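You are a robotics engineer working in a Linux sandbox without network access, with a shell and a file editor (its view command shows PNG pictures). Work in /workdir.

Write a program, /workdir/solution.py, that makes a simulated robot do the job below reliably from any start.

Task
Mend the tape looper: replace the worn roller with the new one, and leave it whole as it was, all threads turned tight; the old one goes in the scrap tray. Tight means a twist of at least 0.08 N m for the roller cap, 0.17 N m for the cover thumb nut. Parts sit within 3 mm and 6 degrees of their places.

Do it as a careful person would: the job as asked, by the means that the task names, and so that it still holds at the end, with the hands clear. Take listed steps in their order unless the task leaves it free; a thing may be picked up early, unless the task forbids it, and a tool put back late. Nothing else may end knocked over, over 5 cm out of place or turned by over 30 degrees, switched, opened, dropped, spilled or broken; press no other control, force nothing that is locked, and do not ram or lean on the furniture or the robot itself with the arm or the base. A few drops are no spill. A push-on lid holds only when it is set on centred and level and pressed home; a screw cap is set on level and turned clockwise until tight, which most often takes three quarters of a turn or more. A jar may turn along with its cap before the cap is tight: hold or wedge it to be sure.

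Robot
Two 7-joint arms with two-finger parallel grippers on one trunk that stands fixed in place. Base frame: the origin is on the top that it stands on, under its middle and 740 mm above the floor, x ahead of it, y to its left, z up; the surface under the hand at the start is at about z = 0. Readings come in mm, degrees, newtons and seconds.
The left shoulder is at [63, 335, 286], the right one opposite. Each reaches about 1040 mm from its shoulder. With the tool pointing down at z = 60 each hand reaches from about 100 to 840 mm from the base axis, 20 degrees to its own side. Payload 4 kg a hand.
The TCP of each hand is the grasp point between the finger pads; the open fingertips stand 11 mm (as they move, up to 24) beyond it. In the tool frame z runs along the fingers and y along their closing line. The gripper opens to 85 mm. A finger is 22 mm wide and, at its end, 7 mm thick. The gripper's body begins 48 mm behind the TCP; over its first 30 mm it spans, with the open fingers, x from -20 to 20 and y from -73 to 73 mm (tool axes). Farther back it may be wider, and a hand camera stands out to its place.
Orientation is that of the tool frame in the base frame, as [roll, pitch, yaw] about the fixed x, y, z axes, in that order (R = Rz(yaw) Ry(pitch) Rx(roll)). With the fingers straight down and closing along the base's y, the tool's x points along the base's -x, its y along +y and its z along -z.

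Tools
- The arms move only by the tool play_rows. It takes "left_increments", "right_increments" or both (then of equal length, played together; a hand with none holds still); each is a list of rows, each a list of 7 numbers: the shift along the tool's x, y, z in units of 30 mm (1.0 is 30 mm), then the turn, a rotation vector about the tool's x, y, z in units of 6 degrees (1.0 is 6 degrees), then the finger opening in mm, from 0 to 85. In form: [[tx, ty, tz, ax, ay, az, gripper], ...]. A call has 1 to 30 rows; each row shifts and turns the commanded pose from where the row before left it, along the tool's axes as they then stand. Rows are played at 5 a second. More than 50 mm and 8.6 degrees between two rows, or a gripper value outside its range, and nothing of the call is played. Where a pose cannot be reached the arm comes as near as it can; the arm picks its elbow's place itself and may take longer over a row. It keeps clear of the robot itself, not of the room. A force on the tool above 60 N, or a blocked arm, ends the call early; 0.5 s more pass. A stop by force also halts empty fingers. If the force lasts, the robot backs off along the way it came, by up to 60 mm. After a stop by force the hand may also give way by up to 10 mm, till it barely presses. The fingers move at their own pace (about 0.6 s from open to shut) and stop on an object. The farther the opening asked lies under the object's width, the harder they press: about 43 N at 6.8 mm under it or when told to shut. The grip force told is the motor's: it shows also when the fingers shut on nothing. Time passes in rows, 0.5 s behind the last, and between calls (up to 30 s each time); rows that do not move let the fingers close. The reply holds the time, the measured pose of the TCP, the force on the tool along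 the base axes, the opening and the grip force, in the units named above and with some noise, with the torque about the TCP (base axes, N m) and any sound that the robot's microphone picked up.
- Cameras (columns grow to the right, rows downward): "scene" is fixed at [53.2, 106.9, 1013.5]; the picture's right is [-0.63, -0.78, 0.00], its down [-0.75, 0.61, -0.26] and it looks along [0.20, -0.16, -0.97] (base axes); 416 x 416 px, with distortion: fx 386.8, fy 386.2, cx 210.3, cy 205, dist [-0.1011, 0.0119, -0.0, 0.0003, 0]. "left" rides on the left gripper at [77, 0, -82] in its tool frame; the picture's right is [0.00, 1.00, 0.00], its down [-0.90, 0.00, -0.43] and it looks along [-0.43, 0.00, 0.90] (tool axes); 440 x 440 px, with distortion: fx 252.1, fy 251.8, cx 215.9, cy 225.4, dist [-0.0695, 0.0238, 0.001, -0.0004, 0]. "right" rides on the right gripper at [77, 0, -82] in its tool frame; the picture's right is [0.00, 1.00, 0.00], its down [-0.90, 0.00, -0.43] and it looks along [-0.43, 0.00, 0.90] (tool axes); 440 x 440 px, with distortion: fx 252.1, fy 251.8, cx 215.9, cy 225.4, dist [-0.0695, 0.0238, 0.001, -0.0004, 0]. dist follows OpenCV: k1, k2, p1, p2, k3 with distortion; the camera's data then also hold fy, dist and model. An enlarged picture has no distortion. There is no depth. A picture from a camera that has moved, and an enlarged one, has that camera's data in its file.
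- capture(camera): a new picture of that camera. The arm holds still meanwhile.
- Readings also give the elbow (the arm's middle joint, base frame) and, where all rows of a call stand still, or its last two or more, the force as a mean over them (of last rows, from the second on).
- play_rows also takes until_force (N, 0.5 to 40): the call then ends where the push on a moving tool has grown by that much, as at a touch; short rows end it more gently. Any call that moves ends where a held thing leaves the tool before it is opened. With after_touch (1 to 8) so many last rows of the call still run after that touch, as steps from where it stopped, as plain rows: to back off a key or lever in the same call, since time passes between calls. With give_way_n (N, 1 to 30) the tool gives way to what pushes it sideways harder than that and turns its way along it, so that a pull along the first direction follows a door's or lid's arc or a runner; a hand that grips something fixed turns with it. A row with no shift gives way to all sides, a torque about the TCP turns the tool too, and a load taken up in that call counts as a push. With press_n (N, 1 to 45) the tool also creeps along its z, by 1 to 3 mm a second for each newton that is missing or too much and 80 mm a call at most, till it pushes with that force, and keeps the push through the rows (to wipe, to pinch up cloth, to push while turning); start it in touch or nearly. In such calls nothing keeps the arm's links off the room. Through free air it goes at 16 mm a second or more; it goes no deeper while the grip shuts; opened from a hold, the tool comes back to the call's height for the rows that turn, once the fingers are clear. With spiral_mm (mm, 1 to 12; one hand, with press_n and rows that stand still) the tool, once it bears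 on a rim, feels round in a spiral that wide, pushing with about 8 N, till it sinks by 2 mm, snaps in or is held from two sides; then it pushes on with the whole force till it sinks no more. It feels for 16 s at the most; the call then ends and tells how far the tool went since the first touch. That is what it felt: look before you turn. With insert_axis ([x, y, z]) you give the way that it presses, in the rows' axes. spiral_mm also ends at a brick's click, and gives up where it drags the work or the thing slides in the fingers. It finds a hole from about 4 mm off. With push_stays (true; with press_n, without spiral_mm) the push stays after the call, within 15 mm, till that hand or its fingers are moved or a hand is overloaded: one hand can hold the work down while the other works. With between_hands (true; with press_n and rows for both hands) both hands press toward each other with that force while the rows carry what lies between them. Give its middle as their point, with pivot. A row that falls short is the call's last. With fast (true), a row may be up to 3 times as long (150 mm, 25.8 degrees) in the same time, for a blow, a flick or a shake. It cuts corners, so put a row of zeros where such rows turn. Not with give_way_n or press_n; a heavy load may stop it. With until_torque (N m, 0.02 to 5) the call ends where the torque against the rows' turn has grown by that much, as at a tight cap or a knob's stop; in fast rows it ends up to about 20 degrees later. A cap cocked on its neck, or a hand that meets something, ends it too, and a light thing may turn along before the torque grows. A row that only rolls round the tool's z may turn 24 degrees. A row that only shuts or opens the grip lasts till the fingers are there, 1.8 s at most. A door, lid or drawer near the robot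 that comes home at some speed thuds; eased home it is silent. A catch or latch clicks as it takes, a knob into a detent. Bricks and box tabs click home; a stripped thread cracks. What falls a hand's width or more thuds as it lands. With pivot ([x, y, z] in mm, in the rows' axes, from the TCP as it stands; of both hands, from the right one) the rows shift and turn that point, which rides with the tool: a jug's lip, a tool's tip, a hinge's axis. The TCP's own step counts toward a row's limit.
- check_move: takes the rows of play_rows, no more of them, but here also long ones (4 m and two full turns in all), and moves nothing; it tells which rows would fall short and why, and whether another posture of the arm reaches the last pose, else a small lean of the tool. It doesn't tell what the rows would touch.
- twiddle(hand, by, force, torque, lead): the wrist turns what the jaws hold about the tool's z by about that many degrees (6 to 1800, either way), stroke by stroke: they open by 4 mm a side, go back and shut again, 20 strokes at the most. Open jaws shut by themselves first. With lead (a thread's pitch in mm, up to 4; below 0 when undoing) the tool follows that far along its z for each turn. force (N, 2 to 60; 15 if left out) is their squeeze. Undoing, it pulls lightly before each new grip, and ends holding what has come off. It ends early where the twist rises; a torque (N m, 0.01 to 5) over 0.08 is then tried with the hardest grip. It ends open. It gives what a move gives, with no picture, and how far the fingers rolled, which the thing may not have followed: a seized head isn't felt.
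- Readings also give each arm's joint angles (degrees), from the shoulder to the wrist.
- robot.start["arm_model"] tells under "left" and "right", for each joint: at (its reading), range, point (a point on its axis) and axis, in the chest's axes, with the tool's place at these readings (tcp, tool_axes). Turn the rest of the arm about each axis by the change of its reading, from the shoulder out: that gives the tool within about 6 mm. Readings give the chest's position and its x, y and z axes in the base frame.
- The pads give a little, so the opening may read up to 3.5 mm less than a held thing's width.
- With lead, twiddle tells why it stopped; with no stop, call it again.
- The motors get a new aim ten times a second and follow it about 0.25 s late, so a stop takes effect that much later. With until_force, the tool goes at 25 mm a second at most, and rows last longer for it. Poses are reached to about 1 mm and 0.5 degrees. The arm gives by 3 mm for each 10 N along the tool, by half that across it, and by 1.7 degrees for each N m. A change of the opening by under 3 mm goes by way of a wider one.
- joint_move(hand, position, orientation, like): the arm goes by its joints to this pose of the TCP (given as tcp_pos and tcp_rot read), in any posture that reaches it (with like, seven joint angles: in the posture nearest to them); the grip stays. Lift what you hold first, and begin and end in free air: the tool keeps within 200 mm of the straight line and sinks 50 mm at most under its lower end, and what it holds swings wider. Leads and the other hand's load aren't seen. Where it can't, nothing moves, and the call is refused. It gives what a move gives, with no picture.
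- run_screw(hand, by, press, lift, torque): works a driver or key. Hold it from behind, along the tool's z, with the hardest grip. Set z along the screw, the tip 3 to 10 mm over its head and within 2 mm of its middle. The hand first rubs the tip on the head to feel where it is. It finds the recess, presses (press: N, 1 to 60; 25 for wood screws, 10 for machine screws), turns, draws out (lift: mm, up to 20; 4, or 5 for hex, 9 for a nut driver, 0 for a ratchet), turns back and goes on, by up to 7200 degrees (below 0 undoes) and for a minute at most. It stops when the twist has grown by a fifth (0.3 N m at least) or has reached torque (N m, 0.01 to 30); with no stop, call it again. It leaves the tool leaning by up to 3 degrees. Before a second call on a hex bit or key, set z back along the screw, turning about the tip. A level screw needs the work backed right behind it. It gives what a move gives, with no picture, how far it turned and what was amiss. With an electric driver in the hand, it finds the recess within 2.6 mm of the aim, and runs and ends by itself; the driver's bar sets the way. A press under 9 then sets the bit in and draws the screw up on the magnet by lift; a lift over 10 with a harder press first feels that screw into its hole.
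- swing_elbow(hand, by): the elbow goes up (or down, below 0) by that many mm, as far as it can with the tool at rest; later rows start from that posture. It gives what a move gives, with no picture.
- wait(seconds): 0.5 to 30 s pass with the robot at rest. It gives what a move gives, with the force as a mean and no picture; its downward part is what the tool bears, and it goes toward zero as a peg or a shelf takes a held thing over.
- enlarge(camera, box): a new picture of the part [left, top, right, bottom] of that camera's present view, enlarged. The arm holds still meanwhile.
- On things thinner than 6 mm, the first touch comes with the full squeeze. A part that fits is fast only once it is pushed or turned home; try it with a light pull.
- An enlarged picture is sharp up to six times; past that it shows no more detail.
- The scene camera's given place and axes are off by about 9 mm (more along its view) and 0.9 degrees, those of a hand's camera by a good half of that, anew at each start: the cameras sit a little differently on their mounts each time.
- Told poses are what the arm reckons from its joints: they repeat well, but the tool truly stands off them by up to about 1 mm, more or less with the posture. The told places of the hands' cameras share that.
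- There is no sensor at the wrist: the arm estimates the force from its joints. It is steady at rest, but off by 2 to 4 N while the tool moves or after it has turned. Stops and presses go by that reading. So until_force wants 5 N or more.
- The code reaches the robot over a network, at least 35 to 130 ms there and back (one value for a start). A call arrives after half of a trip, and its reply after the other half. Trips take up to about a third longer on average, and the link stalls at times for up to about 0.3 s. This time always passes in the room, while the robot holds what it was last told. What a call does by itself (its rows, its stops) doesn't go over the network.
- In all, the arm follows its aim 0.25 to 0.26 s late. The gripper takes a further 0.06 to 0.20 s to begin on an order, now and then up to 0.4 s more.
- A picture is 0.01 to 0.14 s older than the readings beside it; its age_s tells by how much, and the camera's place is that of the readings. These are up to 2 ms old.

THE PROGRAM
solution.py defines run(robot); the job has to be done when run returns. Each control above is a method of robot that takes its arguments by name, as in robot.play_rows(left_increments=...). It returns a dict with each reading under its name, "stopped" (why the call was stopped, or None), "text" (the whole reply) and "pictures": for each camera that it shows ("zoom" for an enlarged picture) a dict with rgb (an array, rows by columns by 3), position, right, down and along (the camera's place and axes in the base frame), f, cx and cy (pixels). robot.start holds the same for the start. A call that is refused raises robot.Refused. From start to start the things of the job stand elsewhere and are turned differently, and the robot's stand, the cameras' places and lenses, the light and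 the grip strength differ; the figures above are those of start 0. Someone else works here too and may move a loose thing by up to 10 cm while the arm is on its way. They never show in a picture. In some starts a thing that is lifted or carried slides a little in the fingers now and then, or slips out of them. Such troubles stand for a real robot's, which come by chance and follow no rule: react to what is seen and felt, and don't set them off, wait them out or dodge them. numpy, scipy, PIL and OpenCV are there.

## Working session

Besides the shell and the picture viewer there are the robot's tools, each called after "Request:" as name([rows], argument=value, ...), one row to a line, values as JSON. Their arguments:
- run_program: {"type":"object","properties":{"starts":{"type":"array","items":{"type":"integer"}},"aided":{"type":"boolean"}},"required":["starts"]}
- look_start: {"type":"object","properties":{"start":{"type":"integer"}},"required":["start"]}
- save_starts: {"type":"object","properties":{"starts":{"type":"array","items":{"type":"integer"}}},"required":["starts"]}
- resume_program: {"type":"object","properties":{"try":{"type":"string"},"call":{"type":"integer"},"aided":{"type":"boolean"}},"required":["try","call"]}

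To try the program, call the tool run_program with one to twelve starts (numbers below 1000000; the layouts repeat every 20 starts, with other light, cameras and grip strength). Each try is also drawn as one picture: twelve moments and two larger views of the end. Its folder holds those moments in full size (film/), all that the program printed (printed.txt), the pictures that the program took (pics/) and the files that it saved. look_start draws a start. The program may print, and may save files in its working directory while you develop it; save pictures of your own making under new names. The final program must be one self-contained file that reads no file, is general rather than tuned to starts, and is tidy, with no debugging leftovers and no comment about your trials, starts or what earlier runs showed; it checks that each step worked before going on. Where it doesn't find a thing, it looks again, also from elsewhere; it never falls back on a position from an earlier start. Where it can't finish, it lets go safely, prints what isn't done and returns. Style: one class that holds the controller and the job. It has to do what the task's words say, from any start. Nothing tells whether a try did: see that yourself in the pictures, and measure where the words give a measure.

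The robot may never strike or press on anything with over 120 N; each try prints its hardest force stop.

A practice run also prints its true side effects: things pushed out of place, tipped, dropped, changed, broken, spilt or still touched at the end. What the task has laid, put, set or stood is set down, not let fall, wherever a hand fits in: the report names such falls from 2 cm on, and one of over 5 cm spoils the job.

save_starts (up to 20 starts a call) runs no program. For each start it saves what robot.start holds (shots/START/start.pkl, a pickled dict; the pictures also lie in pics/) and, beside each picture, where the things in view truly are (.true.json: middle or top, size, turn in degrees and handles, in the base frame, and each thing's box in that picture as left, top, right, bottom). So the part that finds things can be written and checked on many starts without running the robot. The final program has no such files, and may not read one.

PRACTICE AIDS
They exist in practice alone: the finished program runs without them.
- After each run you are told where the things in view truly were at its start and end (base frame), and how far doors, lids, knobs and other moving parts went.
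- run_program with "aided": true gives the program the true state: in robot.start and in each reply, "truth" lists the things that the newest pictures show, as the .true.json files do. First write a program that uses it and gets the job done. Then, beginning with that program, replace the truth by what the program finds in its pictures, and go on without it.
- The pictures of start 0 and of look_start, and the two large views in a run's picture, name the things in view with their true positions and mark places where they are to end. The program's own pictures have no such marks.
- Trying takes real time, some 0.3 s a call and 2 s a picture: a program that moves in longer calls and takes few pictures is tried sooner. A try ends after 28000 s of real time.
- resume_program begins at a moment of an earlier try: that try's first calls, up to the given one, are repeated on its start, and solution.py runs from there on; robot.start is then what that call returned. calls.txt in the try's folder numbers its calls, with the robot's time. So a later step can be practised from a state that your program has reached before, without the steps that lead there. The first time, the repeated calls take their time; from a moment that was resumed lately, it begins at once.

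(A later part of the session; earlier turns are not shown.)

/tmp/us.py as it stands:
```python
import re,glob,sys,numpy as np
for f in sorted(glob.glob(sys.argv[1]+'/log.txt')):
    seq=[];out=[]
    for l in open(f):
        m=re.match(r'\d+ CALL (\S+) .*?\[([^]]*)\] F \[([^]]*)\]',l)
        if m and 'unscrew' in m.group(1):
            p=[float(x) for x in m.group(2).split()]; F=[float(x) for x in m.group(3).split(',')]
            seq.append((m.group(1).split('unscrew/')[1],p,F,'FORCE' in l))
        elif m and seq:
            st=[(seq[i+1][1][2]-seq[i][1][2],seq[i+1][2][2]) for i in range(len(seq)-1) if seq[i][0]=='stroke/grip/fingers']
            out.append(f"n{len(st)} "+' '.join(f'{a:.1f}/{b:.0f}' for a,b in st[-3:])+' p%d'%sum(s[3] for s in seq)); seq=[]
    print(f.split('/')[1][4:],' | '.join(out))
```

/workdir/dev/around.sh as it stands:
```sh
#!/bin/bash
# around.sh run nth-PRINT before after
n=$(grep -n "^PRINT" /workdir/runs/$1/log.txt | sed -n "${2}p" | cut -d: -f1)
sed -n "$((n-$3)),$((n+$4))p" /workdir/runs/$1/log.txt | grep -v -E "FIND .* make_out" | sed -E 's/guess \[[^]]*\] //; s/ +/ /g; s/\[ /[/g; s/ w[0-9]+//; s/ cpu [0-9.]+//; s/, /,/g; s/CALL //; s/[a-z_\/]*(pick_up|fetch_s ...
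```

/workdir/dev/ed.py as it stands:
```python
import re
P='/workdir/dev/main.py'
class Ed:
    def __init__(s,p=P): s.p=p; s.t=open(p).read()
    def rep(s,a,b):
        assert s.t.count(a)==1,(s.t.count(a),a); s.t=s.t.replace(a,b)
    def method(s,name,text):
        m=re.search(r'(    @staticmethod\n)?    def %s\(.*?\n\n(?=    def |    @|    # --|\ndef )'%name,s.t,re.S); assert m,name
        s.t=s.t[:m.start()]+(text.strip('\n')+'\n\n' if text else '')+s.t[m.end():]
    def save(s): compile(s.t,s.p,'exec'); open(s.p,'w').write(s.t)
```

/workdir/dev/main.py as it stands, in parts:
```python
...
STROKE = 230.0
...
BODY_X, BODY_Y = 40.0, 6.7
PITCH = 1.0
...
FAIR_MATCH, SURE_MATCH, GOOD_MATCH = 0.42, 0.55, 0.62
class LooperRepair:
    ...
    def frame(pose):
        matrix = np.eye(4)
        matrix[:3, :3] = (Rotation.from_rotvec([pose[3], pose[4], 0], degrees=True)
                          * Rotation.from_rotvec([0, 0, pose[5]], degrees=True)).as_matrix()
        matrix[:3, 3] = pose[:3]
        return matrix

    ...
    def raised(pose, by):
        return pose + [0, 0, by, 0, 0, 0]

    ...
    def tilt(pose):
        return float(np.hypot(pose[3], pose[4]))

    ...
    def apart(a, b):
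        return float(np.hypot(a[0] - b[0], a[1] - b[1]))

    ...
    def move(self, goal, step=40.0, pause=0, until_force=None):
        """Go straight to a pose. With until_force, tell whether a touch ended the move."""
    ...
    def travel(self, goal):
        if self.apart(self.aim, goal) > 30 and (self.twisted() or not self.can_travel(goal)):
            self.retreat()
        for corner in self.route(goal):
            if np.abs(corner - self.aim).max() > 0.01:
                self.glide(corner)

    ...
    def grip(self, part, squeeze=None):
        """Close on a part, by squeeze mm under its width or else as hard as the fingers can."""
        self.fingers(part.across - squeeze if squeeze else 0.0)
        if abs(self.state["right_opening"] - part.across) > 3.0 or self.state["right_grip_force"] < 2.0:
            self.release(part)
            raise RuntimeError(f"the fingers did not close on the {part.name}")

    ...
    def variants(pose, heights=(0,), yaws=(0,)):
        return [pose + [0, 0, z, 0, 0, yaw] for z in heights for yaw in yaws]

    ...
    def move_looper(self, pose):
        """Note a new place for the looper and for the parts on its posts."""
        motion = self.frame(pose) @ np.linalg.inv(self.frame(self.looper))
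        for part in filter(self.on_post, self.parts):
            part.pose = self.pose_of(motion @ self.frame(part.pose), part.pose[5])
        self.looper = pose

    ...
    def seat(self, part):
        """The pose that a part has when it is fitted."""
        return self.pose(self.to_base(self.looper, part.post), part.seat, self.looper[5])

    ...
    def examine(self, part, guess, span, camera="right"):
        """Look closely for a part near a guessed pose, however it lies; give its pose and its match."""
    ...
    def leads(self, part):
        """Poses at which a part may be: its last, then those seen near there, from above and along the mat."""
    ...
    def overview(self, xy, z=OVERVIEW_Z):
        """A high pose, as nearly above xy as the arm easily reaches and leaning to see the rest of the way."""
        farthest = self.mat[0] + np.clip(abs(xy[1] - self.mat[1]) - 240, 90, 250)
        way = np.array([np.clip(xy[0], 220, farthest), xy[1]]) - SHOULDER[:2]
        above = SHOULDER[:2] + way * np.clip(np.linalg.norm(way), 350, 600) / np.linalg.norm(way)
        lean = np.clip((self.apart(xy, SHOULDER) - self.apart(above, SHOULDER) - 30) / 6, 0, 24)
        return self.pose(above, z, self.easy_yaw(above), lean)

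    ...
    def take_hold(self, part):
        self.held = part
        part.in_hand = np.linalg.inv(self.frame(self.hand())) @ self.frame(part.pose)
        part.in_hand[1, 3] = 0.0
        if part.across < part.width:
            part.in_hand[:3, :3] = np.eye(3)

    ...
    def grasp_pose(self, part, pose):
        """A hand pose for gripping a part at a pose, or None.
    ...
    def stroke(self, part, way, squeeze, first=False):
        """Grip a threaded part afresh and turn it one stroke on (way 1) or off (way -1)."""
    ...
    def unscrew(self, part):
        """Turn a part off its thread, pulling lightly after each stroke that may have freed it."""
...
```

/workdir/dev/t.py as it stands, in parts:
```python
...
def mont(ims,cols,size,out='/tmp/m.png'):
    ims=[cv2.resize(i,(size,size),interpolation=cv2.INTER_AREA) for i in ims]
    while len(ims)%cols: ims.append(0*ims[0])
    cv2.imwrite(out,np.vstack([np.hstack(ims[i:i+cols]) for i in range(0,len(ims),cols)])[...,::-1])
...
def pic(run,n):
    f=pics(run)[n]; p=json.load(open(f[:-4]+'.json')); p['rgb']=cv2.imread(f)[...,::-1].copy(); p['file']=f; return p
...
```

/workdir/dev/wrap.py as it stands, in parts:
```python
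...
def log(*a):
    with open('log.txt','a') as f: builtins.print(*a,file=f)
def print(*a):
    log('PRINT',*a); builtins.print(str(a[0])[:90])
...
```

```bash
cd /workdir; W=130 dev/around.sh 025_start1002 8 14 0 | grep -v release; echo ...;  W=130 dev/around.sh 025_start1002 9 100 0 | grep -E "EXAM|until_force|PRINT"; W=130 dev/around.sh 025_start1002 10 22 0 | grep -v -E "release|back_off"; echo; W=170 dev/around.sh 025_start1016 3 9 9 | grep -v back_off
```

```text
835 unscrew/stroke/move t 1474.5 [268.7 -105.4 138.9 -0.2 -0.1 13.2] F [-2.2,-3.8,4.9] Tz -0.09 g 24.9 23.3 
836 unscrew/grip/fingers t 1475.8 [268.7 -105.4 138.9 -0.2 -0.4 13.3] F [-2.2,-4.0,4.6] Tz 0.05 g 24.9 36.2 
837 unscrew/move until_force=7 t 1477.3 [268.7 -105.3 138.9 -0.3 -0.3 13.4] F [0.1,-4.9,0.9] Tz -0.05 g 24.9 36.1 stopped in row 4
838 unscrew/settle/move t 1478.3 [268.9 -105.3 138.8 -0.4 0.1 13.4] F [0.1,-5.3,2.2] Tz 0.18 g 24.9 35.5 
839 unscrew/settle/move t 1479.3 [268.9 -105.2 138.8 -0.4 0.1 13.2] F [0.7,-8.2,5.1] Tz 0.1 g 24.9 35.9 
840 unscrew/settle/move t 1480.3 [268.9 -105.1 138.7 -0.5 0.1 13.2] F [0.7,-10.5,10.3] Tz 0.05 g 24.9 35.4 
842 unscrew/stroke/move t 1485.8 [268.8 -101.5 135.9 0. -0.3 -217.3] F [2.3,4.9,-1.9] Tz 0.03 g 31.6 0.1 
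843 unscrew/stroke/settle/move t 1486.8 [268.9 -102. 135.6 -0. 0. -217. ] F [2.3,4.6,-1.4] Tz -0.03 g 31.6 0.1 
844 unscrew/stroke/settle/move t 1487.8 [269.1 -103.8 137.6 -0. 0. -217. ] F [1.2,4.9,-1.1] Tz -0.1 g 31.6 0.1 
845 unscrew/stroke/grip/fingers t 1489.3 [269.2 -103.8 137.6 0. -0.1 -217. ] F [3.8,4.9,-1.1] Tz -0.13 g 24.4 21.8 
846 unscrew/stroke/move t 1492.8 [269.9 -104.6 141.6 -0.4 -0.1 13.4] F [0.7,-3.5,7.9] Tz 0.02 g 18.8 3.8 
847 unscrew/grip/fingers t 1494.8 [269.2 -102.5 141.7 0.1 0. 13.4] F [0.6,1.6,8.9] Tz 0.03 g 0.0 26.7 
PRINT Setback: the fingers did not close on the right thumb nut.
...
889 unscrew/move until_force=7 t 1549.4 [271.3 -104.8 130.3 -0.2 -0.1 13. ] F [1.2,0.0,0.2] Tz -0.01 g 24.9 36.1 stopped in row 3 
898 unscrew/move until_force=7 t 1565.0 [269.7 -102.1 130.3 -0.2 0.1 12.8] F [0.7,-0.2,0.3] Tz -0.02 g 24.9 36.1 stopped in row 4 
907 unscrew/move until_force=7 t 1580.8 [267.6 -110.5 131.2 -0.6 0.6 13.1] F [-0.4,0.3,0.5] Tz -0.01 g 24.1 36.1 stopped in row 4 
916 unscrew/move until_force=7 t 1596.6 [274.7 -95.3 130.6 0.7 -1. 12.7] F [2.2,2.3,0.0] Tz -0.08 g 24.1 35.2 stopped in row 3 (ri
925 unscrew/move until_force=7 t 1612.3 [265.9 -110.6 132.9 -0.9 1.1 13.2] F [-0.7,0.1,-0.5] Tz 0.01 g 24.9 36.4 stopped in row 4 
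937 unscrew/move until_force=7 t 1631.0 [271.5 -101.6 133.7 0.5 -0.3 12.9] F [0.1,0.6,0.4] Tz 0.01 g 24.1 35.6 stopped in row 4 (r
948 unscrew/move until_force=7 t 1648.2 [268.6 -103.8 132.4 -0. -0. 13.2] F [-3.2,-1.2,0.3] Tz 0.0 g 24.9 36.1 stopped in row 3 (r
957 unscrew/move until_force=7 t 1663.7 [272.6 -105.6 132.3 0.2 -0.1 13.2] F [-4.5,-4.5,0.6] Tz -0.04 g 24.9 36.0 stopped in row 4
966 unscrew/move until_force=7 t 1679.4 [271.3 -97.2 132.2 0.3 -0.5 12.6] F [2.7,2.9,-0.2] Tz -0.03 g 24.9 36.2 stopped in row 3 (
975 unscrew/move until_force=7 t 1695.1 [265.9 -112.3 134.5 -1. 0.5 13.6] F [0.2,-0.6,0.4] Tz -0.04 g 24.4 35.7 stopped in row 3 (
PRINT Setback: the right thumb nut does not come off its thread.
PRINT Setback: the right thumb nut does not come off its thread.
983 approach/travel/glide/move t 1704.9 [272. -100.3 171.2 1. -0.4 -99.9] F [3.2,4.8,0.3] Tz -0.23 g 41.2 0.1 
984 EXAM right thumb nut right [275.74 -102.4 115.19 0.13 -0.05 0. ] 0.89
986 approach/travel/glide/move t 1707.7 [276.8 -98. 172.9 0.9 -0.3 -153.6] F [1.5,5.6,-1.8] Tz -0.18 g 41.2 0.0 
987 EXAM right thumb nut right [276.01 -102.56 115.08 0.11 -0.13 -0. ] 0.88
988 fingers t 1709.0 [276.9 -98. 173. 1. -0.4 -153.5] F [1.6,5.4,-2.3] Tz -0.1 g 35.3 0.1 
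989 descend/settle/move t 1710.2 [277.2 -98. 152.6 0.9 -0.3 -153.5] F [0.5,5.5,-0.9] Tz -0.23 g 35.3 0.0 
990 descend/settle/move t 1711.2 [276. -103.2 156.5 0.2 -0.2 -153.5] F [1.4,4.8,-0.4] Tz -0.17 g 35.3 0.0 
991 descend/settle/move t 1712.2 [275.8 -102.1 156.5 0.2 -0.2 -153.5] F [1.7,4.9,0.2] Tz -0.19 g 35.3 0.1 
992 descend/move until_force=9 t 1713.8 [276.2 -102.4 134.4 0.2 -0.2 -153.5] F [-0.3,0.6,1.2] Tz -0.06 g 35.3 0.0 
993 descend/settle/move t 1714.8 [276.3 -102.6 134.6 0.2 -0.2 -153.5] F [-0.2,0.6,0.5] Tz -0.04 g 35.3 0.1 
994 grip/fingers t 1715.8 [276.3 -102.8 134.7 0.1 -0.3 -153.5] F [0.2,-0.6,0.9] Tz -0.05 g 24.9 36.8 
995 move until_force=10 t 1717.0 [276.3 -102.8 134.7 0.1 -0.3 -153.5] F [0.5,-0.6,-0.5] Tz 0.03 g 24.9 36.3 stopped in row 3 (righ
996 move until_force=10 t 1718.1 [276.3 -102.8 134.7 0.1 -0.3 -153.5] F [-0.3,-1.3,0.1] Tz -0.04 g 24.9 36.7 stopped in row 2 (rig
997 move until_force=10 t 1719.2 [276. -102.7 134.7 0.1 -0.3 -153.5] F [-1.7,-0.7,1.1] Tz 0.0 g 24.9 37.1 stopped in row 3 (right 
PRINT Setback: the right thumb nut does not come up.

592 fit/screw_on/tighten/tighten/settle/move t 990.1 [269.5 1.7 129.5 0.1 -0.1 -31.5] F [1.6,-2.5,-0.4] Tz -0.01 g 33.3 0.1 
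593 fit/screw_on/tighten/tighten by=400 force=15 torque=0.31000000000000005 lead=1.0 t 1001.9 [268.6 -0.5 129.2 -0.2 -0.1 -42.3] F [1.9,-1.7,-1.0] Tz -0.2 g 37.2 0.1 the 
594 fit/release/fingers t 1003.1 [268.6 -0.5 129.2 -0.2 -0.1 -42.3] F [1.5,-1.9,-1.2] Tz -0.19 g 35.6 0.0 
595 fit/check_seated/move t 1004.7 [268.3 0. 171.2 -0.2 -0.1 -42.3] F [1.7,-2.2,-1.4] Tz -0.22 g 35.6 0.0 
596 FIND 106 check_seated NUT 3 -> [266.18 1.06 110. 0.23 0.08 -0.14] score 0.87 [('mb nut',[267.0,1.0,110.0],0)]
597 fit/check_seated/travel/glide/move t 1006.0 [268.8 1.4 171.6 -0.2 -0.1 -31.8] F [1.9,-2.1,-0.9] Tz -0.19 g 35.6 0.1 
598 FIND 107 check_seated NUT 3 -> [266.37 0.77 109.98 0.19 0.15 -0.14] score 0.87 [('mb nut',[267.0,1.0,110.0],0)]
599 fit/check_seated/travel/glide/move t 1008.5 [268.5 1.1 171.6 0.1 0.2 -151.5] F [3.7,-2.9,0.2] Tz -0.25 g 35.6 0.0 
600 FIND 108 check_seated NUT 3 -> [266.53 0.79 110.31 0.07 -0.44 -0.14] score 0.87 [('mb nut',[267.0,1.0,110.0],0)]
PRINT Setback: the left thumb nut is not down on its seat.
605 approach/travel/glide/move t 1012.5 [267.1 0.7 171.4 -0. -0.3 -96.2] F [1.8,-2.8,-1.8] Tz -0.28 g 41.6 0.1 
606 EXAM left thumb nut right [266.44 0.38 109.19 0.17 -0.03 -0. ] 0.85
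607 fingers t 1013.7 [266.9 0.7 171.3 -0. -0.3 -96.3] F [2.3,-3.1,-1.2] Tz -0.29 g 35.6 0.1 
608 unscrew/stroke/descend/settle/move t 1017.3 [266.6 1.3 150.9 -0.1 -0. -206.5] F [2.8,-4.8,-1.5] Tz -0.06 g 35.6 0.0 
609 unscrew/stroke/descend/settle/move t 1018.2 [266.8 -0.2 151. -0.1 -0. -206.4] F [2.7,-4.1,-1.5] Tz -0.16 g 35.6 0.1 
```

```bash
cd /workdir; W=150 dev/around.sh 025_start1011 2 1 230 | grep -E "EXAM|SPOTS|PRINT|CHECK" | head -24
```

```text
PRINT Setback: the roller cap left the fingers.
275 SPOTS [210. -450. 6.] [210. -402. 6.] [294. -69. 64.] [237. -408. 6.]
276 EXAM roller cap right [212.8 -449.65 12.9 38.78 0.84 270. ] 0.34
277 EXAM roller cap right [215.82 -391.78 6.51 0.04 -0.01 0. ] 0.00
278 EXAM roller cap right [295.18 -70.3 66.96 -6.01 10.42 15. ] 0.61
279 EXAM roller cap right [239.72 -407.19 13.28 -137.03 -0.56 -89.53] 0.63
287 EXAM roller cap right [236.7 -410.92 12.9 86.24 0.21 90.28] 0.31
294 EXAM roller cap right [296.95 -64.67 70.53 90.25 -0.8 88.98] 0.49
297 SPOTS [309. -72. 64.] [276. -63. 64.] [276. 99. 64.] [378. 126. 64.]
298 EXAM roller cap scene [298.35 -69.77 64.52 0.08 -0.04 -0. ] 0.60
299 EXAM roller cap scene [268.92 -58.8 70.61 90.8 -5.16 83.5 ] 0.42
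300 EXAM roller cap scene [274.14 100.92 70.72 75.84 44.58 120.9 ] 0.60
301 EXAM roller cap scene [382.15 123.24 71.95 -32.21 -43.75 150. ] 0.43
306 EXAM roller cap right [267.85 99.19 70.54 40.95 -80.55 23.9 ] 0.47
312 EXAM roller cap right [292.02 -69.22 72.01 -3.69 123.64 -176.59] 0.41
317 EXAM roller cap right [280.48 -69.41 70.63 4.05 88.7 174.78] 0.49
321 SPOTS [327. 33. 64.] [210. -453. 6.] [276. -12. 64.] [210. -405. 6.]
322 EXAM roller cap right [319.43 38.89 67.5 -3.92 14.42 15. ] 0.38
323 EXAM roller cap right [212.74 -451.15 13.41 44.61 0.69 270. ] 0.37
324 EXAM roller cap right [273.24 -6.63 69.35 13.63 22.38 330. ] 0.48
325 EXAM roller cap right [209.06 -415.65 13.1 -92.74 24.48 75. ] 0.32
330 EXAM roller cap right [267.16 -8.89 64.52 -0.08 -0.05 -0. ] 0.00
334 SPOTS [210. -402. 6.] [210. -450. 6.] [285. -102. 16.] [237. -408. 6.]
335 EXAM roller cap right [213.28 -400.74 11.76 28.99 -2.34 270. ] 0.29
```

```bash
cd /workdir; cat > /tmp/v.py <<'E'
import sys; sys.path.insert(0,'/workdir/dev')
from t import *
mont([pic('025_start1011',n)['rgb'] for n in (278,294,312,317)],4,300)
E
python3 /tmp/v.py; grep -E "^(294|312) FIND" runs/025_start1011/log.txt | sed -E 's/guess \[[^]]*\] //; s/ +/ /g; s/cpu [0-9.]+//; s/make_out None//' | cut -c1-150; a=$(grep -n "def outline" dev/main.py | cut -d: -f1); b=$(grep -n "def variants" dev/main.py | cut -d: -f1); sed -n "${a},${b}p" dev/main.py
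```

```text
294 FIND 67  1 -> [296.75 -70.12 66.11 0.01 -0.04 0. ] score 0.42  [('er cap', [297.0, -69.0, 66.0], 0)]
294 FIND 68  1 -> [296.93 -70.23 65.8 0.11 -0.11 0. ] score 0.24  [('er cap', [297.0, -69.0, 66.0], 0)]
294 FIND 69  120 -> [298.86 -69.59 71.46 3.88 26.49 345. ] score 0.40  [('er cap', [297.0, -69.0, 66.0], 0)]
294 FIND 70  14 -> [295.78 -64.2 67.48 -89.17 2.39 90. ] score 0.39  [('er cap', [297.0, -69.0, 66.0], 0)]
294 FIND 71  120 -> [297.34 -69.71 69.26 3.22 29.87 345. ] score 0.40  [('er cap', [297.0, -69.0, 66.0], 0)]
294 FIND 72  14 -> [297.39 -64.67 71.37 -89.85 0.8 90. ] score 0.45  [('er cap', [297.0, -69.0, 66.0], 0)]
312 FIND 103  1 -> [296.44 -68.86 65.45 0.07 -0.05 0. ] score 0.38  [('er cap', [297.0, -69.0, 66.0], 0)]
312 FIND 104  1 -> [296.51 -68.81 64.89 -0.1 -0.08 0. ] score 0.30  [('er cap', [297.0, -69.0, 66.0], 0)]
312 FIND 105  120 -> [292.2 -69.13 70.04 1.29 60.16 0. ] score 0.38  [('er cap', [297.0, -69.0, 66.0], 0)]
312 FIND 106  14 -> [295.15 -68.97 67.14 47.56 74.6 330. ] score 0.21  [('er cap', [297.0, -69.0, 66.0], 0)]
312 FIND 107  120 -> [291.53 -69.19 71.21 1.68 -56.38 180. ] score 0.33  [('er cap', [297.0, -69.0, 66.0], 0)]
312 FIND 108  14 -> [289.29 -62.11 69.66 -87.46 22.66 75. ] score 0.29  [('er cap', [297.0, -69.0, 66.0], 0)]
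    def outline(self, view, shape, pose):
        """Points and tangents, in the model's own frame, of the edges that a view shows."""
        eye = (view.eye - pose[:3]) @ self.frame(pose)[:3, :3]
        points, tangents = [], []
        for kind, count, centre, *size in shape:
            lines = []
            toward = np.arctan2(eye[1] - centre[1], eye[0] - centre[0])
            spread = np.arccos(min(0.9, size[0] / max(self.apart(eye, centre), 1e-6)))
            if kind == "box":
                corners = np.array([[1, 1, 0], [-1, 1, 0], [-1, -1, 0], [1, -1, 0]]) * [*size, 0]
                lines = [(a, b - a, count * (0.1 + 0.15 * np.linalg.norm(b - a) / sum(size)))
                         for a, b in zip(corners, np.roll(corners, 1, 0))]
            elif kind == "sides":
                lines = [(size[0] * np.array([np.cos(a), np.sin(a), 0]), np.array([0, 0, -size[1]]), count / 2)
                         for a in (toward - spread, toward + spread)]
            else:
                ends = {"ring": (0, 2 * np.pi), "near": (-spread, spread), "far": (spread, 2 * np.pi - spread)}
                angles = toward + np.linspace(*ends[kind], 2 * count + 1)[1::2]
                points.append(centre + size[0] * np.c_[np.cos(angles), np.sin(angles), 0 * angles])
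                tangents.append(np.c_[-np.sin(angles), np.cos(angles), 0 * angles])
            for first, along, samples in lines:
                points.append(centre + first + np.linspace(0.07, 0.93, int(samples))[:, None] * along)
                tangents.append(np.tile(along / np.linalg.norm(along), (int(samples), 1)))
        return np.vstack(points), np.vstack(tangents)

    def draw(self, view, shape, pose):
        """A model's edge points, their pixels and the normals of the edges there."""
        points, tangents = self.outline(view, shape, pose)
        pixels = self.project(view, self.to_base(pose, points))
        along = self.project(view, self.to_base(pose, points + 0.1 * tangents)) - pixels
        return points, pixels, along[:, ::-1] * [1, -1] / (np.linalg.norm(along, axis=1, keepdims=True) + 1e-9)

    @staticmethod
    def smoothed(view, blur):
        return cv2.GaussianBlur(np.sqrt(view.picture["rgb"].astype(np.float32)), (0, 0), blur)

    def match(self, view, shape, pose, shifts=np.zeros((1, 3)), blur=1.2):
        """For each shift of a model, how well the picture's edges run along its own (-1 to 1).

        Each direction counts about alike, so that one straight edge makes no match.
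        """
        if blur not in view.fields:
            image = self.smoothed(view, blur)
            slope = cv2.Sobel(image, -1, 1, 0) + 1j * cv2.Sobel(image, -1, 0, 1)
            power = (np.abs(slope) ** 2).sum(2)
            around = cv2.GaussianBlur(power, (0, 0), 3 * blur)
            view.fields[blur] = np.pad((slope ** 2).sum(2) / (power + 0.2 * around + 2 * np.median(power) + 1e-4), 1)
        field = view.fields[blur]
        points, _, normals = self.draw(view, shape, pose)
        pixels = self.project(view, self.to_base(pose, points) + shifts[:, None])
        index = np.clip(pixels + 1.5, 0, len(field) - 1).astype(int)
        weights = 1 / (6 + ((normals @ normals.T) ** 8).sum(1))
        return np.average((field[index[..., 1], index[..., 0]] * (normals @ [1, -1j]) ** 2).real, 1, weights)

    def edges(self, view, shape, pose, reach):
        """Pair a model's points with the picture's edges that lie within reach pixels of them."""
        points, pixels, normals = self.draw(view, shape, pose)
        offsets = np.arange(-reach - 1, reach + 1.01, 0.25)
        probes = (pixels[:, None] + offsets[:, None] * normals[:, None]).astype(np.float32)
        image = self.smoothed(view, 1.0)
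        profiles = cv2.remap(image, probes, None, cv2.INTER_LINEAR, borderMode=cv2.BORDER_REPLICATE)
        steep = np.linalg.norm(ndimage.gaussian_filter1d(profiles, 2, axis=1, order=1, mode="nearest"), axis=2)
        peaks = steep * (steep >= ndimage.maximum_filter1d(steep, 5, axis=1)) * (np.abs(offsets) < reach - 0.3)
        best = (np.sqrt(peaks) * np.exp(-0.7 * (offsets / reach) ** 2)).argmax(1)
        strength = peaks[np.arange(len(best)), best]
        inside = ((pixels > reach) & (pixels < len(image) - 1 - reach)).all(1)
        weights = inside * strength ** 2 / (strength ** 2 + 0.025 ** 2)
        return points, pixels + offsets[best, None] * normals, normals * weights[:, None]

    def misfit(self, view, pose, edges):
        points, pixels, normals = edges
        return ((self.project(view, self.to_base(pose, points)) - pixels) * normals).sum(1)

    def refine(self, views, shape, pose, slack, reaches=(6, 4, 3)):
        """Fit a model to the edges near it; slack is how far each number of the pose may stray."""
        start = pose
        for reach in reaches:
            pairs = [(view, self.edges(view, shape, pose, reach)) for view in views]

            def errors(trial):
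                off = np.concatenate([self.misfit(view, trial, edges) for view, edges in pairs])
                return np.r_[0.7 * np.sign(off) * np.sqrt(np.log1p((off / 0.7) ** 2)), (trial - start) / slack]

            pose = least_squares(errors, pose, method="lm", max_nfev=80).x
        return pose

    def find(self, view, shape, guesses, span, step, slack):
        """Search within span of each guessed pose; give the best fit and its match."""
        line = np.arange(-span, span + step / 2, step)
        shifts = np.array([(x, y, 0) for x in line for y in line])
        blur = round(max(1.2, 0.6 * step * self.scale(view, guesses[0])), 1)
        leads = []
        for guess in guesses:
            scores = self.match(view, shape, guess, shifts, blur)
            tops = scores == ndimage.maximum_filter(scores.reshape(len(line), -1), 3).ravel()
            leads += [(scores[i], guess + np.r_[shifts[i], 0, 0, 0]) for i in np.argsort(-scores * tops)[:2]]
        leads.sort(key=lambda lead: -lead[0])
        fits = [self.refine([view], shape, pose, slack, (2 + 1.5 * blur, 2.5 + 0.5 * blur, 2.5))
                for _, pose in leads[:3]]
        scores = [self.match(view, shape, pose)[0] for pose in fits]
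        return fits[int(np.argmax(scores))], max(scores)

    @staticmethod
    def variants(pose, heights=(0,), yaws=(0,)):
```

View /tmp/m.png

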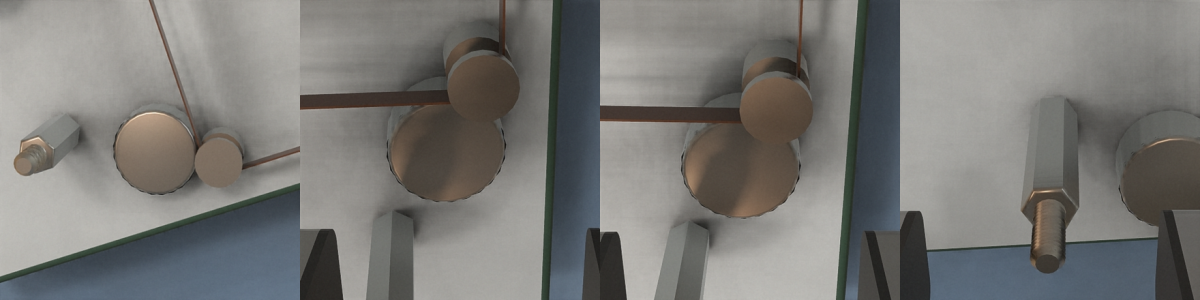

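```bash
cd /workdir; cat > /tmp/e.py <<'E'
import sys; sys.path.insert(0,'dev')
from ed import Ed
e=Ed()
e.method('approach','''    def confirm(self, part, guess, hover):
        """Hover over a part and give its pose, or None; if it is half hidden from there, look from other sides."""
        self.travel(hover)
        pose, score = self.examine(part, guess, 12)
        if score > (FAIR_MATCH if part is self.cover else SURE_MATCH):
            return pose
        for turn in (0, -100, 100) if score > FAINT_MATCH else ():
            self.travel(self.overview(guess, 190) + [0, 0, 0, 0, 0, turn])
            pose, score = self.examine(part, guess, 12)
            if score > GOOD_MATCH:
                self.travel(hover)
                return pose
        return None

    def approach(self, part):
        """Find a part and hover over it; give the pose for gripping it."""
        for guess in self.leads(part):
            for leeway in (5, 8, 11, 14):
                hand, self.opening = self.grasp_pose(part, guess), part.width + 16
                if hand is None:
                    break
                pose = self.confirm(part, guess, self.raised(hand, 70 if part is self.cover else 42))
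                if pose is None:
                    break
                aligned = self.frame(pose)[:3, 2] @ self.frame(guess)[:3, 2]
                off, guess = pose - guess, pose
                if np.linalg.norm(off[:3]) < 5 and abs(aligned) > np.cos(np.radians(leeway)):
                    part.pose, part.dropped = pose, False
                    return hand + off * [1, 1, 1, 0, 0, part is self.cover]
        raise RuntimeError(f"the {part.name} was not found where the hand can get at it")
''')
e.rep('FAIR_MATCH, SURE_MATCH, GOOD_MATCH = 0.42, 0.55, 0.62','FAINT_MATCH, FAIR_MATCH, SURE_MATCH, GOOD_MATCH = 0.36, 0.42, 0.55, 0.62')
e.rep('''        on_post = self.apart(part.pose, self.seat(part)) < (18 if part.wound else 4) and self.tilt(part.pose) < 20
        if part.turns and on_post:
''','''        if part.turns and self.apart(part.pose, self.seat(part)) < 14 and self.tilt(part.pose) < 20:
''')
e.method('unscrew','''    def unscrew(self, part):
        """Turn a part off its thread, pulling lightly after each stroke that may have freed it."""
        seen = part.pose
        self.move_looper(self.looper + (seen - self.seat(part)) * [1, 1, 0, 0, 0, 0])
        part.pose = seen
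        part.wound = max(part.wound, 360 * (part.turns - max(seen[2] - part.seat + 2, 2) / PITCH))
        for count in range(int(part.wound // STROKE) + 7):
            self.stroke(part, -1, 4.5 if count else None, first=count == 0)
            if part.wound > 60:
                continue
            self.grip(part)
            self.take_hold(part)
            low = self.aim
            if not self.move(self.raised(low, 6), 1.5, until_force=7):
                return
            self.held = None
            self.move(low)
            part.pose = self.raised(part.pose, 0.5 * PITCH * STROKE / 360)
        raise RuntimeError(f"the {part.name} does not come off its thread")
''')
e.rep("(0, -4, 4)):","(0, -4, 4, -7, 7)):")
e.rep("(BODY_X + 75, BODY_Y, 6, 113, 82)","(BODY_X + 75, BODY_Y, 2, 113, 82)")
e.rep('''self.variants(seat, (0, 3, 6)), 4, 0.5, [2, 2, 3, 2, 2, 1])''','''self.variants(seat, (0, 3, 6)), 7, 0.5, [2, 2, 3, 2, 2, 1])''')
e.rep("abs(off[2]) < 1.8 and np.hypot(*off[:2]) < 2.5 and self.tilt(off) < 4:\n                return\n","""abs(off[2]) < 1.8 and self.tilt(off) < 4:
                part.pose = seat
                return self.move_looper(self.looper + off * [1, 1, 0, 0, 0, 0] / 2)
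""")
e.save()
E
python3 /tmp/e.py; awk 'length>120' dev/main.py; python3 /tmp/us.py 'runs/025*' | cut -c1-150;  cat > /tmp/lo.py <<'E'
import re,glob,sys,numpy as np
for f in sorted(glob.glob(sys.argv[1]+'/log.txt')):
    P=[np.array(m.group(1).split(),float) for l in open(f) if (m:=re.search(r'STEP.*looper \[(.*)\]',l))]
    print(f.split('/')[1][4:],' '.join('%.1f'%np.hypot(*(b-a)[:2]) for a,b in zip(P,P[1:])))
E
python3 /tmp/lo.py 'runs/02[35]*'
```

```text
start1001 n10 0.2/0 1.8/0 1.7/-0 p0 | n10 0.6/-3 0.1/-5 1.6/-0 p0 | n5 0.8/-1 1.4/-3 0.2/0 p0
start1002 n10 1.3/4 2.0/1 2.8/6 p0 | n10 0.0/-3 0.6/-1 0.3/1 p0 | n5 0.8/0 1.0/1 -0.3/0 p0 | n16 1.1/6 1.7/5 4.0/8 p6 | n11 0.2/1 0.3/-0 0.7/4 p11
start1006 n10 1.0/-4 1.0/-3 0.9/-5 p0 | n10 0.8/-5 0.7/-4 0.5/-4 p0 | n5 0.5/-3 0.8/-1 0.6/-1 p0
start1009 n10 0.8/3 0.9/2 0.9/2 p0 | n10 1.0/3 1.1/2 2.3/4 p0 | n5 1.5/1 1.1/0 3.4/6 p0
start1011 n10 1.3/-2 1.3/-4 2.1/-4 p0 | n10 0.8/-5 0.6/-6 1.6/-5 p0 | n5 1.1/-5 1.3/-4 0.4/-3 p0
start1012 n10 1.1/-1 0.8/0 0.6/0 p0 | n10 1.3/-2 0.5/-4 2.1/-0 p0
start1016 n10 2.4/4 2.2/5 0.5/0 p0 | n10 -0.3/-3 -0.8/-6 2.3/1 p0 | n5 1.8/3 1.6/1 -0.4/1 p0 | n11 -0.4/0 0.8/2 -0.2/2 p1
start1018 n10 1.4/-3 1.7/-1 1.4/-2 p0 | n10 1.4/-4 1.1/-6 0.6/-4 p0 | n5 1.7/-6 2.0/-3 0.7/-5 p0
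start40 n10 0.3/3 1.3/3 3.7/7 p0 | n10 1.0/4 0.9/5 1.3/4 p0 | n5 1.7/1 1.7/3 1.0/3 p0
start43 n10 -0.6/-3 1.2/-3 3.0/1 p0 | n10 0.3/-2 0.3/-2 1.1/-2 p0 | n5 1.0/-2 1.2/-1 2.6/2 p0
start40 0.0 0.3 0.3 0.0 0.4 0.0 0.0
start41 0.0 0.2 0.2 0.0 0.4 0.0 0.2 0.1 0.3 0.3 0.3 0.0 0.0 0.0
start42 0.0 0.3 0.3 0.0 0.1 0.0 0.4 0.4 0.4 0.5 0.4 0.0 0.0 0.0
start43 0.0 0.3 0.4 0.0 0.4 0.0 0.1 0.3 0.5 0.3 0.4 0.0 0.0 0.0
start44 0.0 0.1 0.4 0.0 0.7 0.0 0.7 0.2 0.5 0.3 0.1 0.0 0.0 0.0
start45 0.0 0.5 1.1 0.0 1.1 0.0 0.7 0.2 0.8 0.3 0.7 0.0 0.0 0.0
start47 0.0 0.1 0.3 0.0 0.3 0.0 1.1 1.0 0.7 0.2 0.7 0.0 0.0 0.0
start49 0.0 0.5 0.2 0.0 0.6 0.0 0.3 0.4 0.6 0.1 1.0 0.0 0.0 0.0
start51 0.0 0.3 0.6 0.0 1.1 0.0 0.3 0.4 0.6 0.3 0.3 0.0 0.0 0.0
start52 0.0 0.2 0.4 0.0 0.5 0.0 0.8 0.5 0.8 0.7 0.9 0.0 0.0 0.0
start53 0.0 0.1 0.4 0.0 0.3 0.0 0.2 0.1 0.8 0.4 0.4 0.0 0.0 0.0
start54 0.0 0.2 1.0 0.0 0.1 0.0 0.7 0.5 0.5 0.3 0.6 0.0 0.0 0.0
start1001 0.0 0.2 0.6 0.0 0.5 0.0 0.9 0.3 0.6 0.2 0.5 0.0 0.0 0.0
start1002 0.0 0.1 0.3 0.0 0.4 0.0 0.4 0.4 0.5 0.3 1.8 1.6 3.0 0.0 0.0
start1006 0.0 0.5 0.2 0.0 0.5 0.0 0.5 0.6 1.4 0.4 1.0 0.0 0.0 0.0
start1009 0.0 0.3 0.2 0.0 0.9 0.0 0.9 0.6 0.8 0.4 0.0 0.1 0.3 0.3 0.4 0.0 0.0 0.0
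start1011 0.0 0.9 0.2 0.0 0.6 0.0 0.0
start1012 0.0 0.2 0.4 0.0 0.0 0.0 0.0
start1016 0.0 0.1 0.1 0.0 0.3 0.0 0.4 0.6 1.1 0.6 3.8 0.0 0.0 0.0
start1018 0.0 0.5 0.3 0.0 0.6 0.0 0.9 0.6 0.6 0.8 0.2 0.0 0.0 0.0
start40 0.0 0.1 0.2 0.0 0.4 0.0 0.5 0.1 0.3 0.2 1.2 0.0 0.0 0.0
start43 0.0 0.3 0.4 0.0 0.8 0.0 0.3 0.2 0.5 0.2 0.9 0.0 0.0 0.0
```

```bash
cd /workdir; cat > /tmp/e.py <<'E'
import sys; sys.path.insert(0,'dev')
from ed import Ed
e=Ed()
e.rep("return self.move_looper(self.looper + off * [1, 1, 0, 0, 0, 0] / 2)","return")
e.save()
E
python3 /tmp/e.py; cp dev/main.py dev/main_v5.py; cat dev/main.py dev/wrap.py > solution.py; python3 -c "import ast;ast.parse(open('solution.py').read())"
```

```text
(no output)
```

Request:
run_program(starts=[48,50,55,56,57,58,59,60,63,66,71,74])

```text
start 48: the program ran to its end; ended at 1004 s after 677 calls; force stops 0; side effects: none; picture: runs/026_start48/film.png
truly, at the start (base frame, mm): new roller middle [170.0, -157.0, 15.0], turned -29.0 degrees; roller cover middle [270.0, -77.0, 109.0], turned -90.0 degrees; cover thumb nut middle [270.0, 2.0, 110.0], turned -90.0 degrees; cover thumb nut middle [270.0, -155.0, 110.0], turned -90.0 degrees; scrap tray top [405.0, 200.0, 13.0], turned -90.0 degrees; tape looper leaflet middle [613.0, -70.0, 133.0], turned -90.0 degrees; tape looper middle [310.0, -70.0, 61.0], turned -90.0 degrees; scrap tray middle [405.0, 200.0, 20.0], turned -90.0 degrees; repair project board middle [340.0, -70.0, 5.0], turned -90.0 degrees
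truly, at the end (base frame, mm): new roller middle [674.0, -467.0, 8.0], turned 150.0 degrees; roller cover middle [393.0, -327.0, 20.0], turned -90.0 degrees; roller cap middle [269.0, 242.0, 16.0], turned -125.0 degrees; cover thumb nut middle [270.0, 180.0, 17.0], turned -67.0 degrees; cover thumb nut middle [271.0, 119.0, 17.0], turned -49.0 degrees; worn roller middle [404.0, 200.0, 21.0], turned -48.0 degrees; scrap tray top [405.0, 200.0, 13.0], turned -90.0 degrees
Setback: the new roller left the fingers.
Setback: the fingers did not close on the new roller.
Setback: the new roller was not found where the hand can get at it.
Setback: the new roller was not found where the hand can get at it.
Setback: the new roller was not found where the hand can get at it.
Setback: the new roller was not found where the hand can get at it.
Not done: fit the new roller; screw the roller cap tight; put the cover back; screw the ri

start 50: the program ran to its end; ended at 1018 s after 574 calls; force stops 0; side effects: none; picture: runs/026_start50/film.png
truly, at the start (base frame, mm): new roller middle [274.0, -130.0, 17.0], turned 124.0 degrees; roller cover middle [220.0, 23.0, 109.0], turned -90.0 degrees; cover thumb nut middle [220.0, 102.0, 110.0], turned -90.0 degrees; cover thumb nut middle [220.0, -55.0, 110.0], turned -90.0 degrees; scrap tray top [355.0, 300.0, 13.0], turned -90.0 degrees; tape looper leaflet middle [570.0, 34.0, 133.0], turned -90.0 degrees; tape looper middle [260.0, 30.0, 61.0], turned -90.0 degrees; repair project board middle [290.0, 30.0, 5.0], turned -90.0 degrees; scrap tray middle [355.0, 300.0, 20.0], turned -90.0 degrees
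truly, at the end (base frame, mm): roller cover middle [221.0, 21.0, 109.0], turned -90.0 degrees; cover thumb nut middle [220.0, 100.0, 110.0], turned -23.0 degrees; cover thumb nut middle [220.0, -57.0, 110.0], turned -22.0 degrees; worn roller middle [355.0, 298.0, 21.0], turned -39.0 degrees; scrap tray top [355.0, 300.0, 13.0], turned -90.0 degrees
Setback: the cover left the fingers.
The tape looper is mended.

start 55: the program ran to its end; ended at 1153 s after 667 calls; force stops 0; side effects: none; picture: runs/026_start55/film.png
truly, at the start (base frame, mm): new roller middle [221.0, -327.0, 17.0], turned 76.0 degrees; roller cover middle [270.0, -77.0, 109.0], turned -90.0 degrees; cover thumb nut middle [270.0, 2.0, 110.0], turned -90.0 degrees; cover thumb nut middle [270.0, -155.0, 110.0], turned -90.0 degrees; scrap tray top [405.0, 200.0, 13.0], turned -90.0 degrees; tape looper leaflet middle [624.0, -100.0, 133.0], turned -90.0 degrees; scrap tray middle [405.0, 200.0, 20.0], turned -90.0 degrees; tape looper middle [310.0, -70.0, 61.0], turned -90.0 degrees; repair project board middle [340.0, -70.0, 5.0], turned -90.0 degrees
truly, at the end (base frame, mm): roller cover middle [270.0, -77.0, 109.0], turned -90.0 degrees; cover thumb nut middle [270.0, 2.0, 110.0], turned 1.0 degrees; cover thumb nut middle [270.0, -155.0, 110.0], turned 10.0 degrees; worn roller middle [405.0, 200.0, 21.0], turned -61.0 degrees; scrap tray top [405.0, 200.0, 13.0], turned -90.0 degrees
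Setback: the right thumb nut left the fingers.
Setback: the worn roller left the fingers.
Setback: the new roller left the fingers.
The tape looper is mended.

start 56: the program ran to its end; ended at 1100 s after 617 calls; force stops 0; side effects: none; picture: runs/026_start56/film.png
truly, at the start (base frame, mm): new roller middle [181.0, -91.0, 17.0], turned -94.0 degrees; roller cover middle [270.0, -77.0, 109.0], turned -90.0 degrees; cover thumb nut middle [270.0, 2.0, 110.0], turned -90.0 degrees; cover thumb nut middle [270.0, -155.0, 110.0], turned -90.0 degrees; scrap tray top [405.0, 200.0, 13.0], turned -90.0 degrees; tape looper middle [310.0, -70.0, 61.0], turned -90.0 degrees; scrap tray middle [405.0, 200.0, 20.0], turned -90.0 degrees; repair project board middle [340.0, -70.0, 5.0], turned -90.0 degrees; tape looper leaflet middle [617.0, -37.0, 133.0], turned -90.0 degrees
truly, at the end (base frame, mm): new roller middle [265.0, -97.0, 75.0], turned 175.0 degrees; roller cover middle [271.0, -79.0, 109.0], turned -89.0 degrees; cover thumb nut middle [270.0, 0.0, 110.0], turned -8.0 degrees; cover thumb nut middle [271.0, -157.0, 110.0], turned -24.0 degrees; worn roller middle [405.0, 199.0, 21.0], turned -48.0 degrees; scrap tray top [405.0, 200.0, 13.0], turned -90.0 degrees
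Setback: the cover has shifted in the fingers.
Setback: the right thumb nut left the fingers.
The tape looper is mended.

start 57: the program ran to its end; ended at 1027 s after 577 calls; force stops 0; side effects: none; picture: runs/026_start57/film.png
truly, at the start (base frame, mm): new roller middle [263.0, -211.0, 17.0], turned -17.0 degrees; roller cover middle [220.0, -27.0, 109.0], turned -90.0 degrees; cover thumb nut middle [220.0, 52.0, 110.0], turned -90.0 degrees; cover thumb nut middle [220.0, -105.0, 110.0], turned -90.0 degrees; scrap tray top [355.0, 250.0, 13.0], turned -90.0 degrees; tape looper leaflet middle [563.0, -20.0, 133.0], turned -90.0 degrees; tape looper middle [260.0, -20.0, 61.0], turned -90.0 degrees; scrap tray middle [355.0, 250.0, 20.0], turned -90.0 degrees; repair project board middle [290.0, -20.0, 5.0], turned -90.0 degrees
truly, at the end (base frame, mm): new roller middle [215.0, -48.0, 75.0], turned 92.0 degrees; roller cover middle [220.0, -30.0, 109.0], turned -90.0 degrees; cover thumb nut middle [218.0, 49.0, 110.0], turned 8.0 degrees; cover thumb nut middle [220.0, -108.0, 110.0], turned 13.0 degrees; worn roller middle [353.0, 251.0, 21.0], turned -41.0 degrees; scrap tray top [355.0, 250.0, 13.0], turned -90.0 degrees
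The tape looper is mended.

start 58: the program ran to its end; ended at 1007 s after 570 calls; force stops 0; side effects: none; picture: runs/026_start58/film.png
truly, at the start (base frame, mm): new roller middle [148.0, -244.0, 17.0], turned -11.0 degrees; roller cover middle [220.0, -26.0, 109.0], turned -90.0 degrees; cover thumb nut middle [220.0, 52.0, 110.0], turned -90.0 degrees; cover thumb nut middle [220.0, -105.0, 110.0], turned -90.0 degrees; scrap tray top [355.0, 250.0, 13.0], turned -90.0 degrees; tape looper leaflet middle [563.0, -20.0, 133.0], turned -90.0 degrees; tape looper middle [260.0, -20.0, 61.0], turned -90.0 degrees; scrap tray middle [355.0, 250.0, 20.0], turned -90.0 degrees; repair project board middle [290.0, -20.0, 5.0], turned -90.0 degrees
truly, at the end (base frame, mm): roller cover middle [220.0, -30.0, 109.0], turned -90.0 degrees; cover thumb nut middle [218.0, 50.0, 110.0], turned -14.0 degrees; cover thumb nut middle [220.0, -107.0, 110.0], turned -28.0 degrees; worn roller middle [354.0, 251.0, 21.0], turned -131.0 degrees; scrap tray top [355.0, 250.0, 13.0], turned -90.0 degrees
The tape looper is mended.

start 59: the program ran to its end; ended at 1026 s after 571 calls; force stops 0; side effects: none; picture: runs/026_start59/film.png
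truly, at the start (base frame, mm): new roller middle [262.0, -230.0, 17.0], turned -109.0 degrees; roller cover middle [220.0, -26.0, 109.0], turned -90.0 degrees; cover thumb nut middle [220.0, 52.0, 110.0], turned -90.0 degrees; cover thumb nut middle [220.0, -105.0, 110.0], turned -90.0 degrees; scrap tray top [355.0, 250.0, 13.0], turned -90.0 degrees; tape looper leaflet middle [570.0, -6.0, 133.0], turned -89.0 degrees; tape looper middle [260.0, -20.0, 61.0], turned -90.0 degrees; scrap tray middle [355.0, 250.0, 20.0], turned -90.0 degrees; repair project board middle [290.0, -20.0, 5.0], turned -90.0 degrees
truly, at the end (base frame, mm): new roller middle [216.0, -45.0, 75.0], turned -47.0 degrees; roller cover middle [221.0, -27.0, 109.0], turned -90.0 degrees; cover thumb nut middle [221.0, 52.0, 110.0], turned 12.0 degrees; cover thumb nut middle [221.0, -105.0, 110.0], turned 10.0 degrees; worn roller middle [354.0, 251.0, 21.0], turned -41.0 degrees; scrap tray top [355.0, 250.0, 13.0], turned -90.0 degrees
The tape looper is mended.

start 60: the program ran to its end; ended at 1201 s after 675 calls; force stops 0; side effects: none; picture: runs/026_start60/film.png
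truly, at the start (base frame, mm): new roller middle [243.0, -247.0, 17.0], turned -175.0 degrees; roller cover middle [270.0, 23.0, 109.0], turned -90.0 degrees; cover thumb nut middle [270.0, 102.0, 110.0], turned -90.0 degrees; cover thumb nut middle [270.0, -55.0, 110.0], turned -90.0 degrees; scrap tray top [405.0, 300.0, 13.0], turned -90.0 degrees; scrap tray middle [405.0, 300.0, 20.0], turned -90.0 degrees; tape looper leaflet middle [616.0, 8.0, 133.0], turned -90.0 degrees; tape looper middle [310.0, 30.0, 61.0], turned -90.0 degrees; repair project board middle [340.0, 30.0, 5.0], turned -90.0 degrees
truly, at the end (base frame, mm): roller cover middle [270.0, 24.0, 109.0], turned -90.0 degrees; cover thumb nut middle [270.0, 103.0, 110.0], turned 17.0 degrees; cover thumb nut middle [269.0, -54.0, 110.0], turned -67.0 degrees; worn roller middle [404.0, 303.0, 21.0], turned -132.0 degrees; scrap tray top [405.0, 300.0, 13.0], turned -90.0 degrees
Setback: the right thumb nut left the fingers.
The tape looper is mended.

start 63: the program ran to its end; ended at 1141 s after 613 calls; force stops 0; side effects: none; picture: runs/026_start63/film.png
truly, at the start (base frame, mm): new roller middle [139.0, -146.0, 17.0], turned 134.0 degrees; roller cover middle [220.0, 73.0, 109.0], turned -90.0 degrees; cover thumb nut middle [220.0, 152.0, 110.0], turned -90.0 degrees; cover thumb nut middle [220.0, -5.0, 110.0], turned -90.0 degrees; scrap tray top [355.0, 350.0, 13.0], turned -90.0 degrees; tape looper leaflet middle [563.0, 80.0, 133.0], turned -90.0 degrees; tape looper middle [260.0, 80.0, 61.0], turned -90.0 degrees; repair project board middle [290.0, 80.0, 5.0], turned -90.0 degrees; scrap tray middle [355.0, 350.0, 20.0], turned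 -90.0 degrees
truly, at the end (base frame, mm): roller cover middle [219.0, 73.0, 109.0], turned -90.0 degrees; cover thumb nut middle [220.0, 152.0, 110.0], turned -9.0 degrees; cover thumb nut middle [219.0, -5.0, 110.0], turned 7.0 degrees; worn roller middle [354.0, 352.0, 21.0], turned -128.0 degrees; scrap tray top [355.0, 350.0, 13.0], turned -90.0 degrees
Setback: the right thumb nut left the fingers.
Setback: the cover left the fingers.
The tape looper is mended.

start 66: the program ran to its end; ended at 973 s after 556 calls; force stops 0; side effects: none; picture: runs/026_start66/film.png
truly, at the start (base frame, mm): new roller middle [289.0, -159.0, 17.0], turned -144.0 degrees; roller cover middle [270.0, 73.0, 109.0], turned -90.0 degrees; cover thumb nut middle [270.0, 152.0, 110.0], turned -90.0 degrees; cover thumb nut middle [270.0, -5.0, 110.0], turned -90.0 degrees; scrap tray top [405.0, 350.0, 13.0], turned -90.0 degrees; tape looper middle [310.0, 80.0, 61.0], turned -90.0 degrees; scrap tray middle [405.0, 350.0, 20.0], turned -90.0 degrees; repair project board middle [340.0, 80.0, 5.0], turned -90.0 degrees; tape looper leaflet middle [617.0, 72.0, 133.0], turned -89.0 degrees
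truly, at the end (base frame, mm): roller cover middle [270.0, 73.0, 109.0], turned -90.0 degrees; cover thumb nut middle [269.0, 152.0, 110.0], turned 17.0 degrees; cover thumb nut middle [269.0, -5.0, 110.0], turned 7.0 degrees; worn roller middle [407.0, 351.0, 21.0], turned -132.0 degrees; scrap tray top [406.0, 351.0, 13.0], turned -90.0 degrees
Setback: the cover left the fingers.
The tape looper is mended.

start 71: the program ran to its end; ended at 1087 s after 627 calls; force stops 0; side effects: none; picture: runs/026_start71/film.png
truly, at the start (base frame, mm): new roller middle [182.0, -155.0, 17.0], turned -56.0 degrees; roller cover middle [270.0, 24.0, 109.0], turned -90.0 degrees; cover thumb nut middle [270.0, 102.0, 110.0], turned -90.0 degrees; cover thumb nut middle [270.0, -55.0, 110.0], turned -90.0 degrees; scrap tray top [405.0, 300.0, 13.0], turned -90.0 degrees; tape looper middle [310.0, 30.0, 61.0], turned -90.0 degrees; scrap tray middle [405.0, 300.0, 20.0], turned -90.0 degrees; repair project board middle [340.0, 30.0, 5.0], turned -90.0 degrees; tape looper leaflet middle [613.0, 30.0, 133.0], turned -90.0 degrees
truly, at the end (base frame, mm): roller cover middle [268.0, 25.0, 109.0], turned -90.0 degrees; cover thumb nut middle [270.0, 104.0, 110.0], turned 16.0 degrees; cover thumb nut middle [268.0, -53.0, 110.0], turned -1.0 degrees; worn roller middle [404.0, 302.0, 21.0], turned -134.0 degrees; scrap tray top [405.0, 301.0, 13.0], turned -90.0 degrees
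The tape looper is mended.

start 74: the program ran to its end; ended at 1037 s after 555 calls; force stops 0; side effects: none; picture: runs/026_start74/film.png
truly, at the start (base frame, mm): new roller middle [325.0, -204.0, 17.0], turned -116.0 degrees; roller cover middle [220.0, -27.0, 109.0], turned -90.0 degrees; cover thumb nut middle [220.0, 52.0, 110.0], turned -90.0 degrees; cover thumb nut middle [220.0, -105.0, 110.0], turned -90.0 degrees; scrap tray top [355.0, 250.0, 13.0], turned -90.0 degrees; tape looper leaflet middle [568.0, -13.0, 133.0], turned -89.0 degrees; tape looper middle [260.0, -20.0, 61.0], turned -90.0 degrees; scrap tray middle [355.0, 250.0, 20.0], turned -90.0 degrees; repair project board middle [290.0, -20.0, 5.0], turned -90.0 degrees
truly, at the end (base frame, mm): new roller middle [216.0, -46.0, 75.0], turned -79.0 degrees; roller cover middle [221.0, -28.0, 109.0], turned -90.0 degrees; cover thumb nut middle [221.0, 51.0, 110.0], turned -12.0 degrees; cover thumb nut middle [221.0, -106.0, 110.0], turned -3.0 degrees; worn roller middle [355.0, 251.0, 21.0], turned -42.0 degrees; scrap tray top [355.0, 250.0, 13.0], turned -90.0 degrees
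The tape looper is mended.
```

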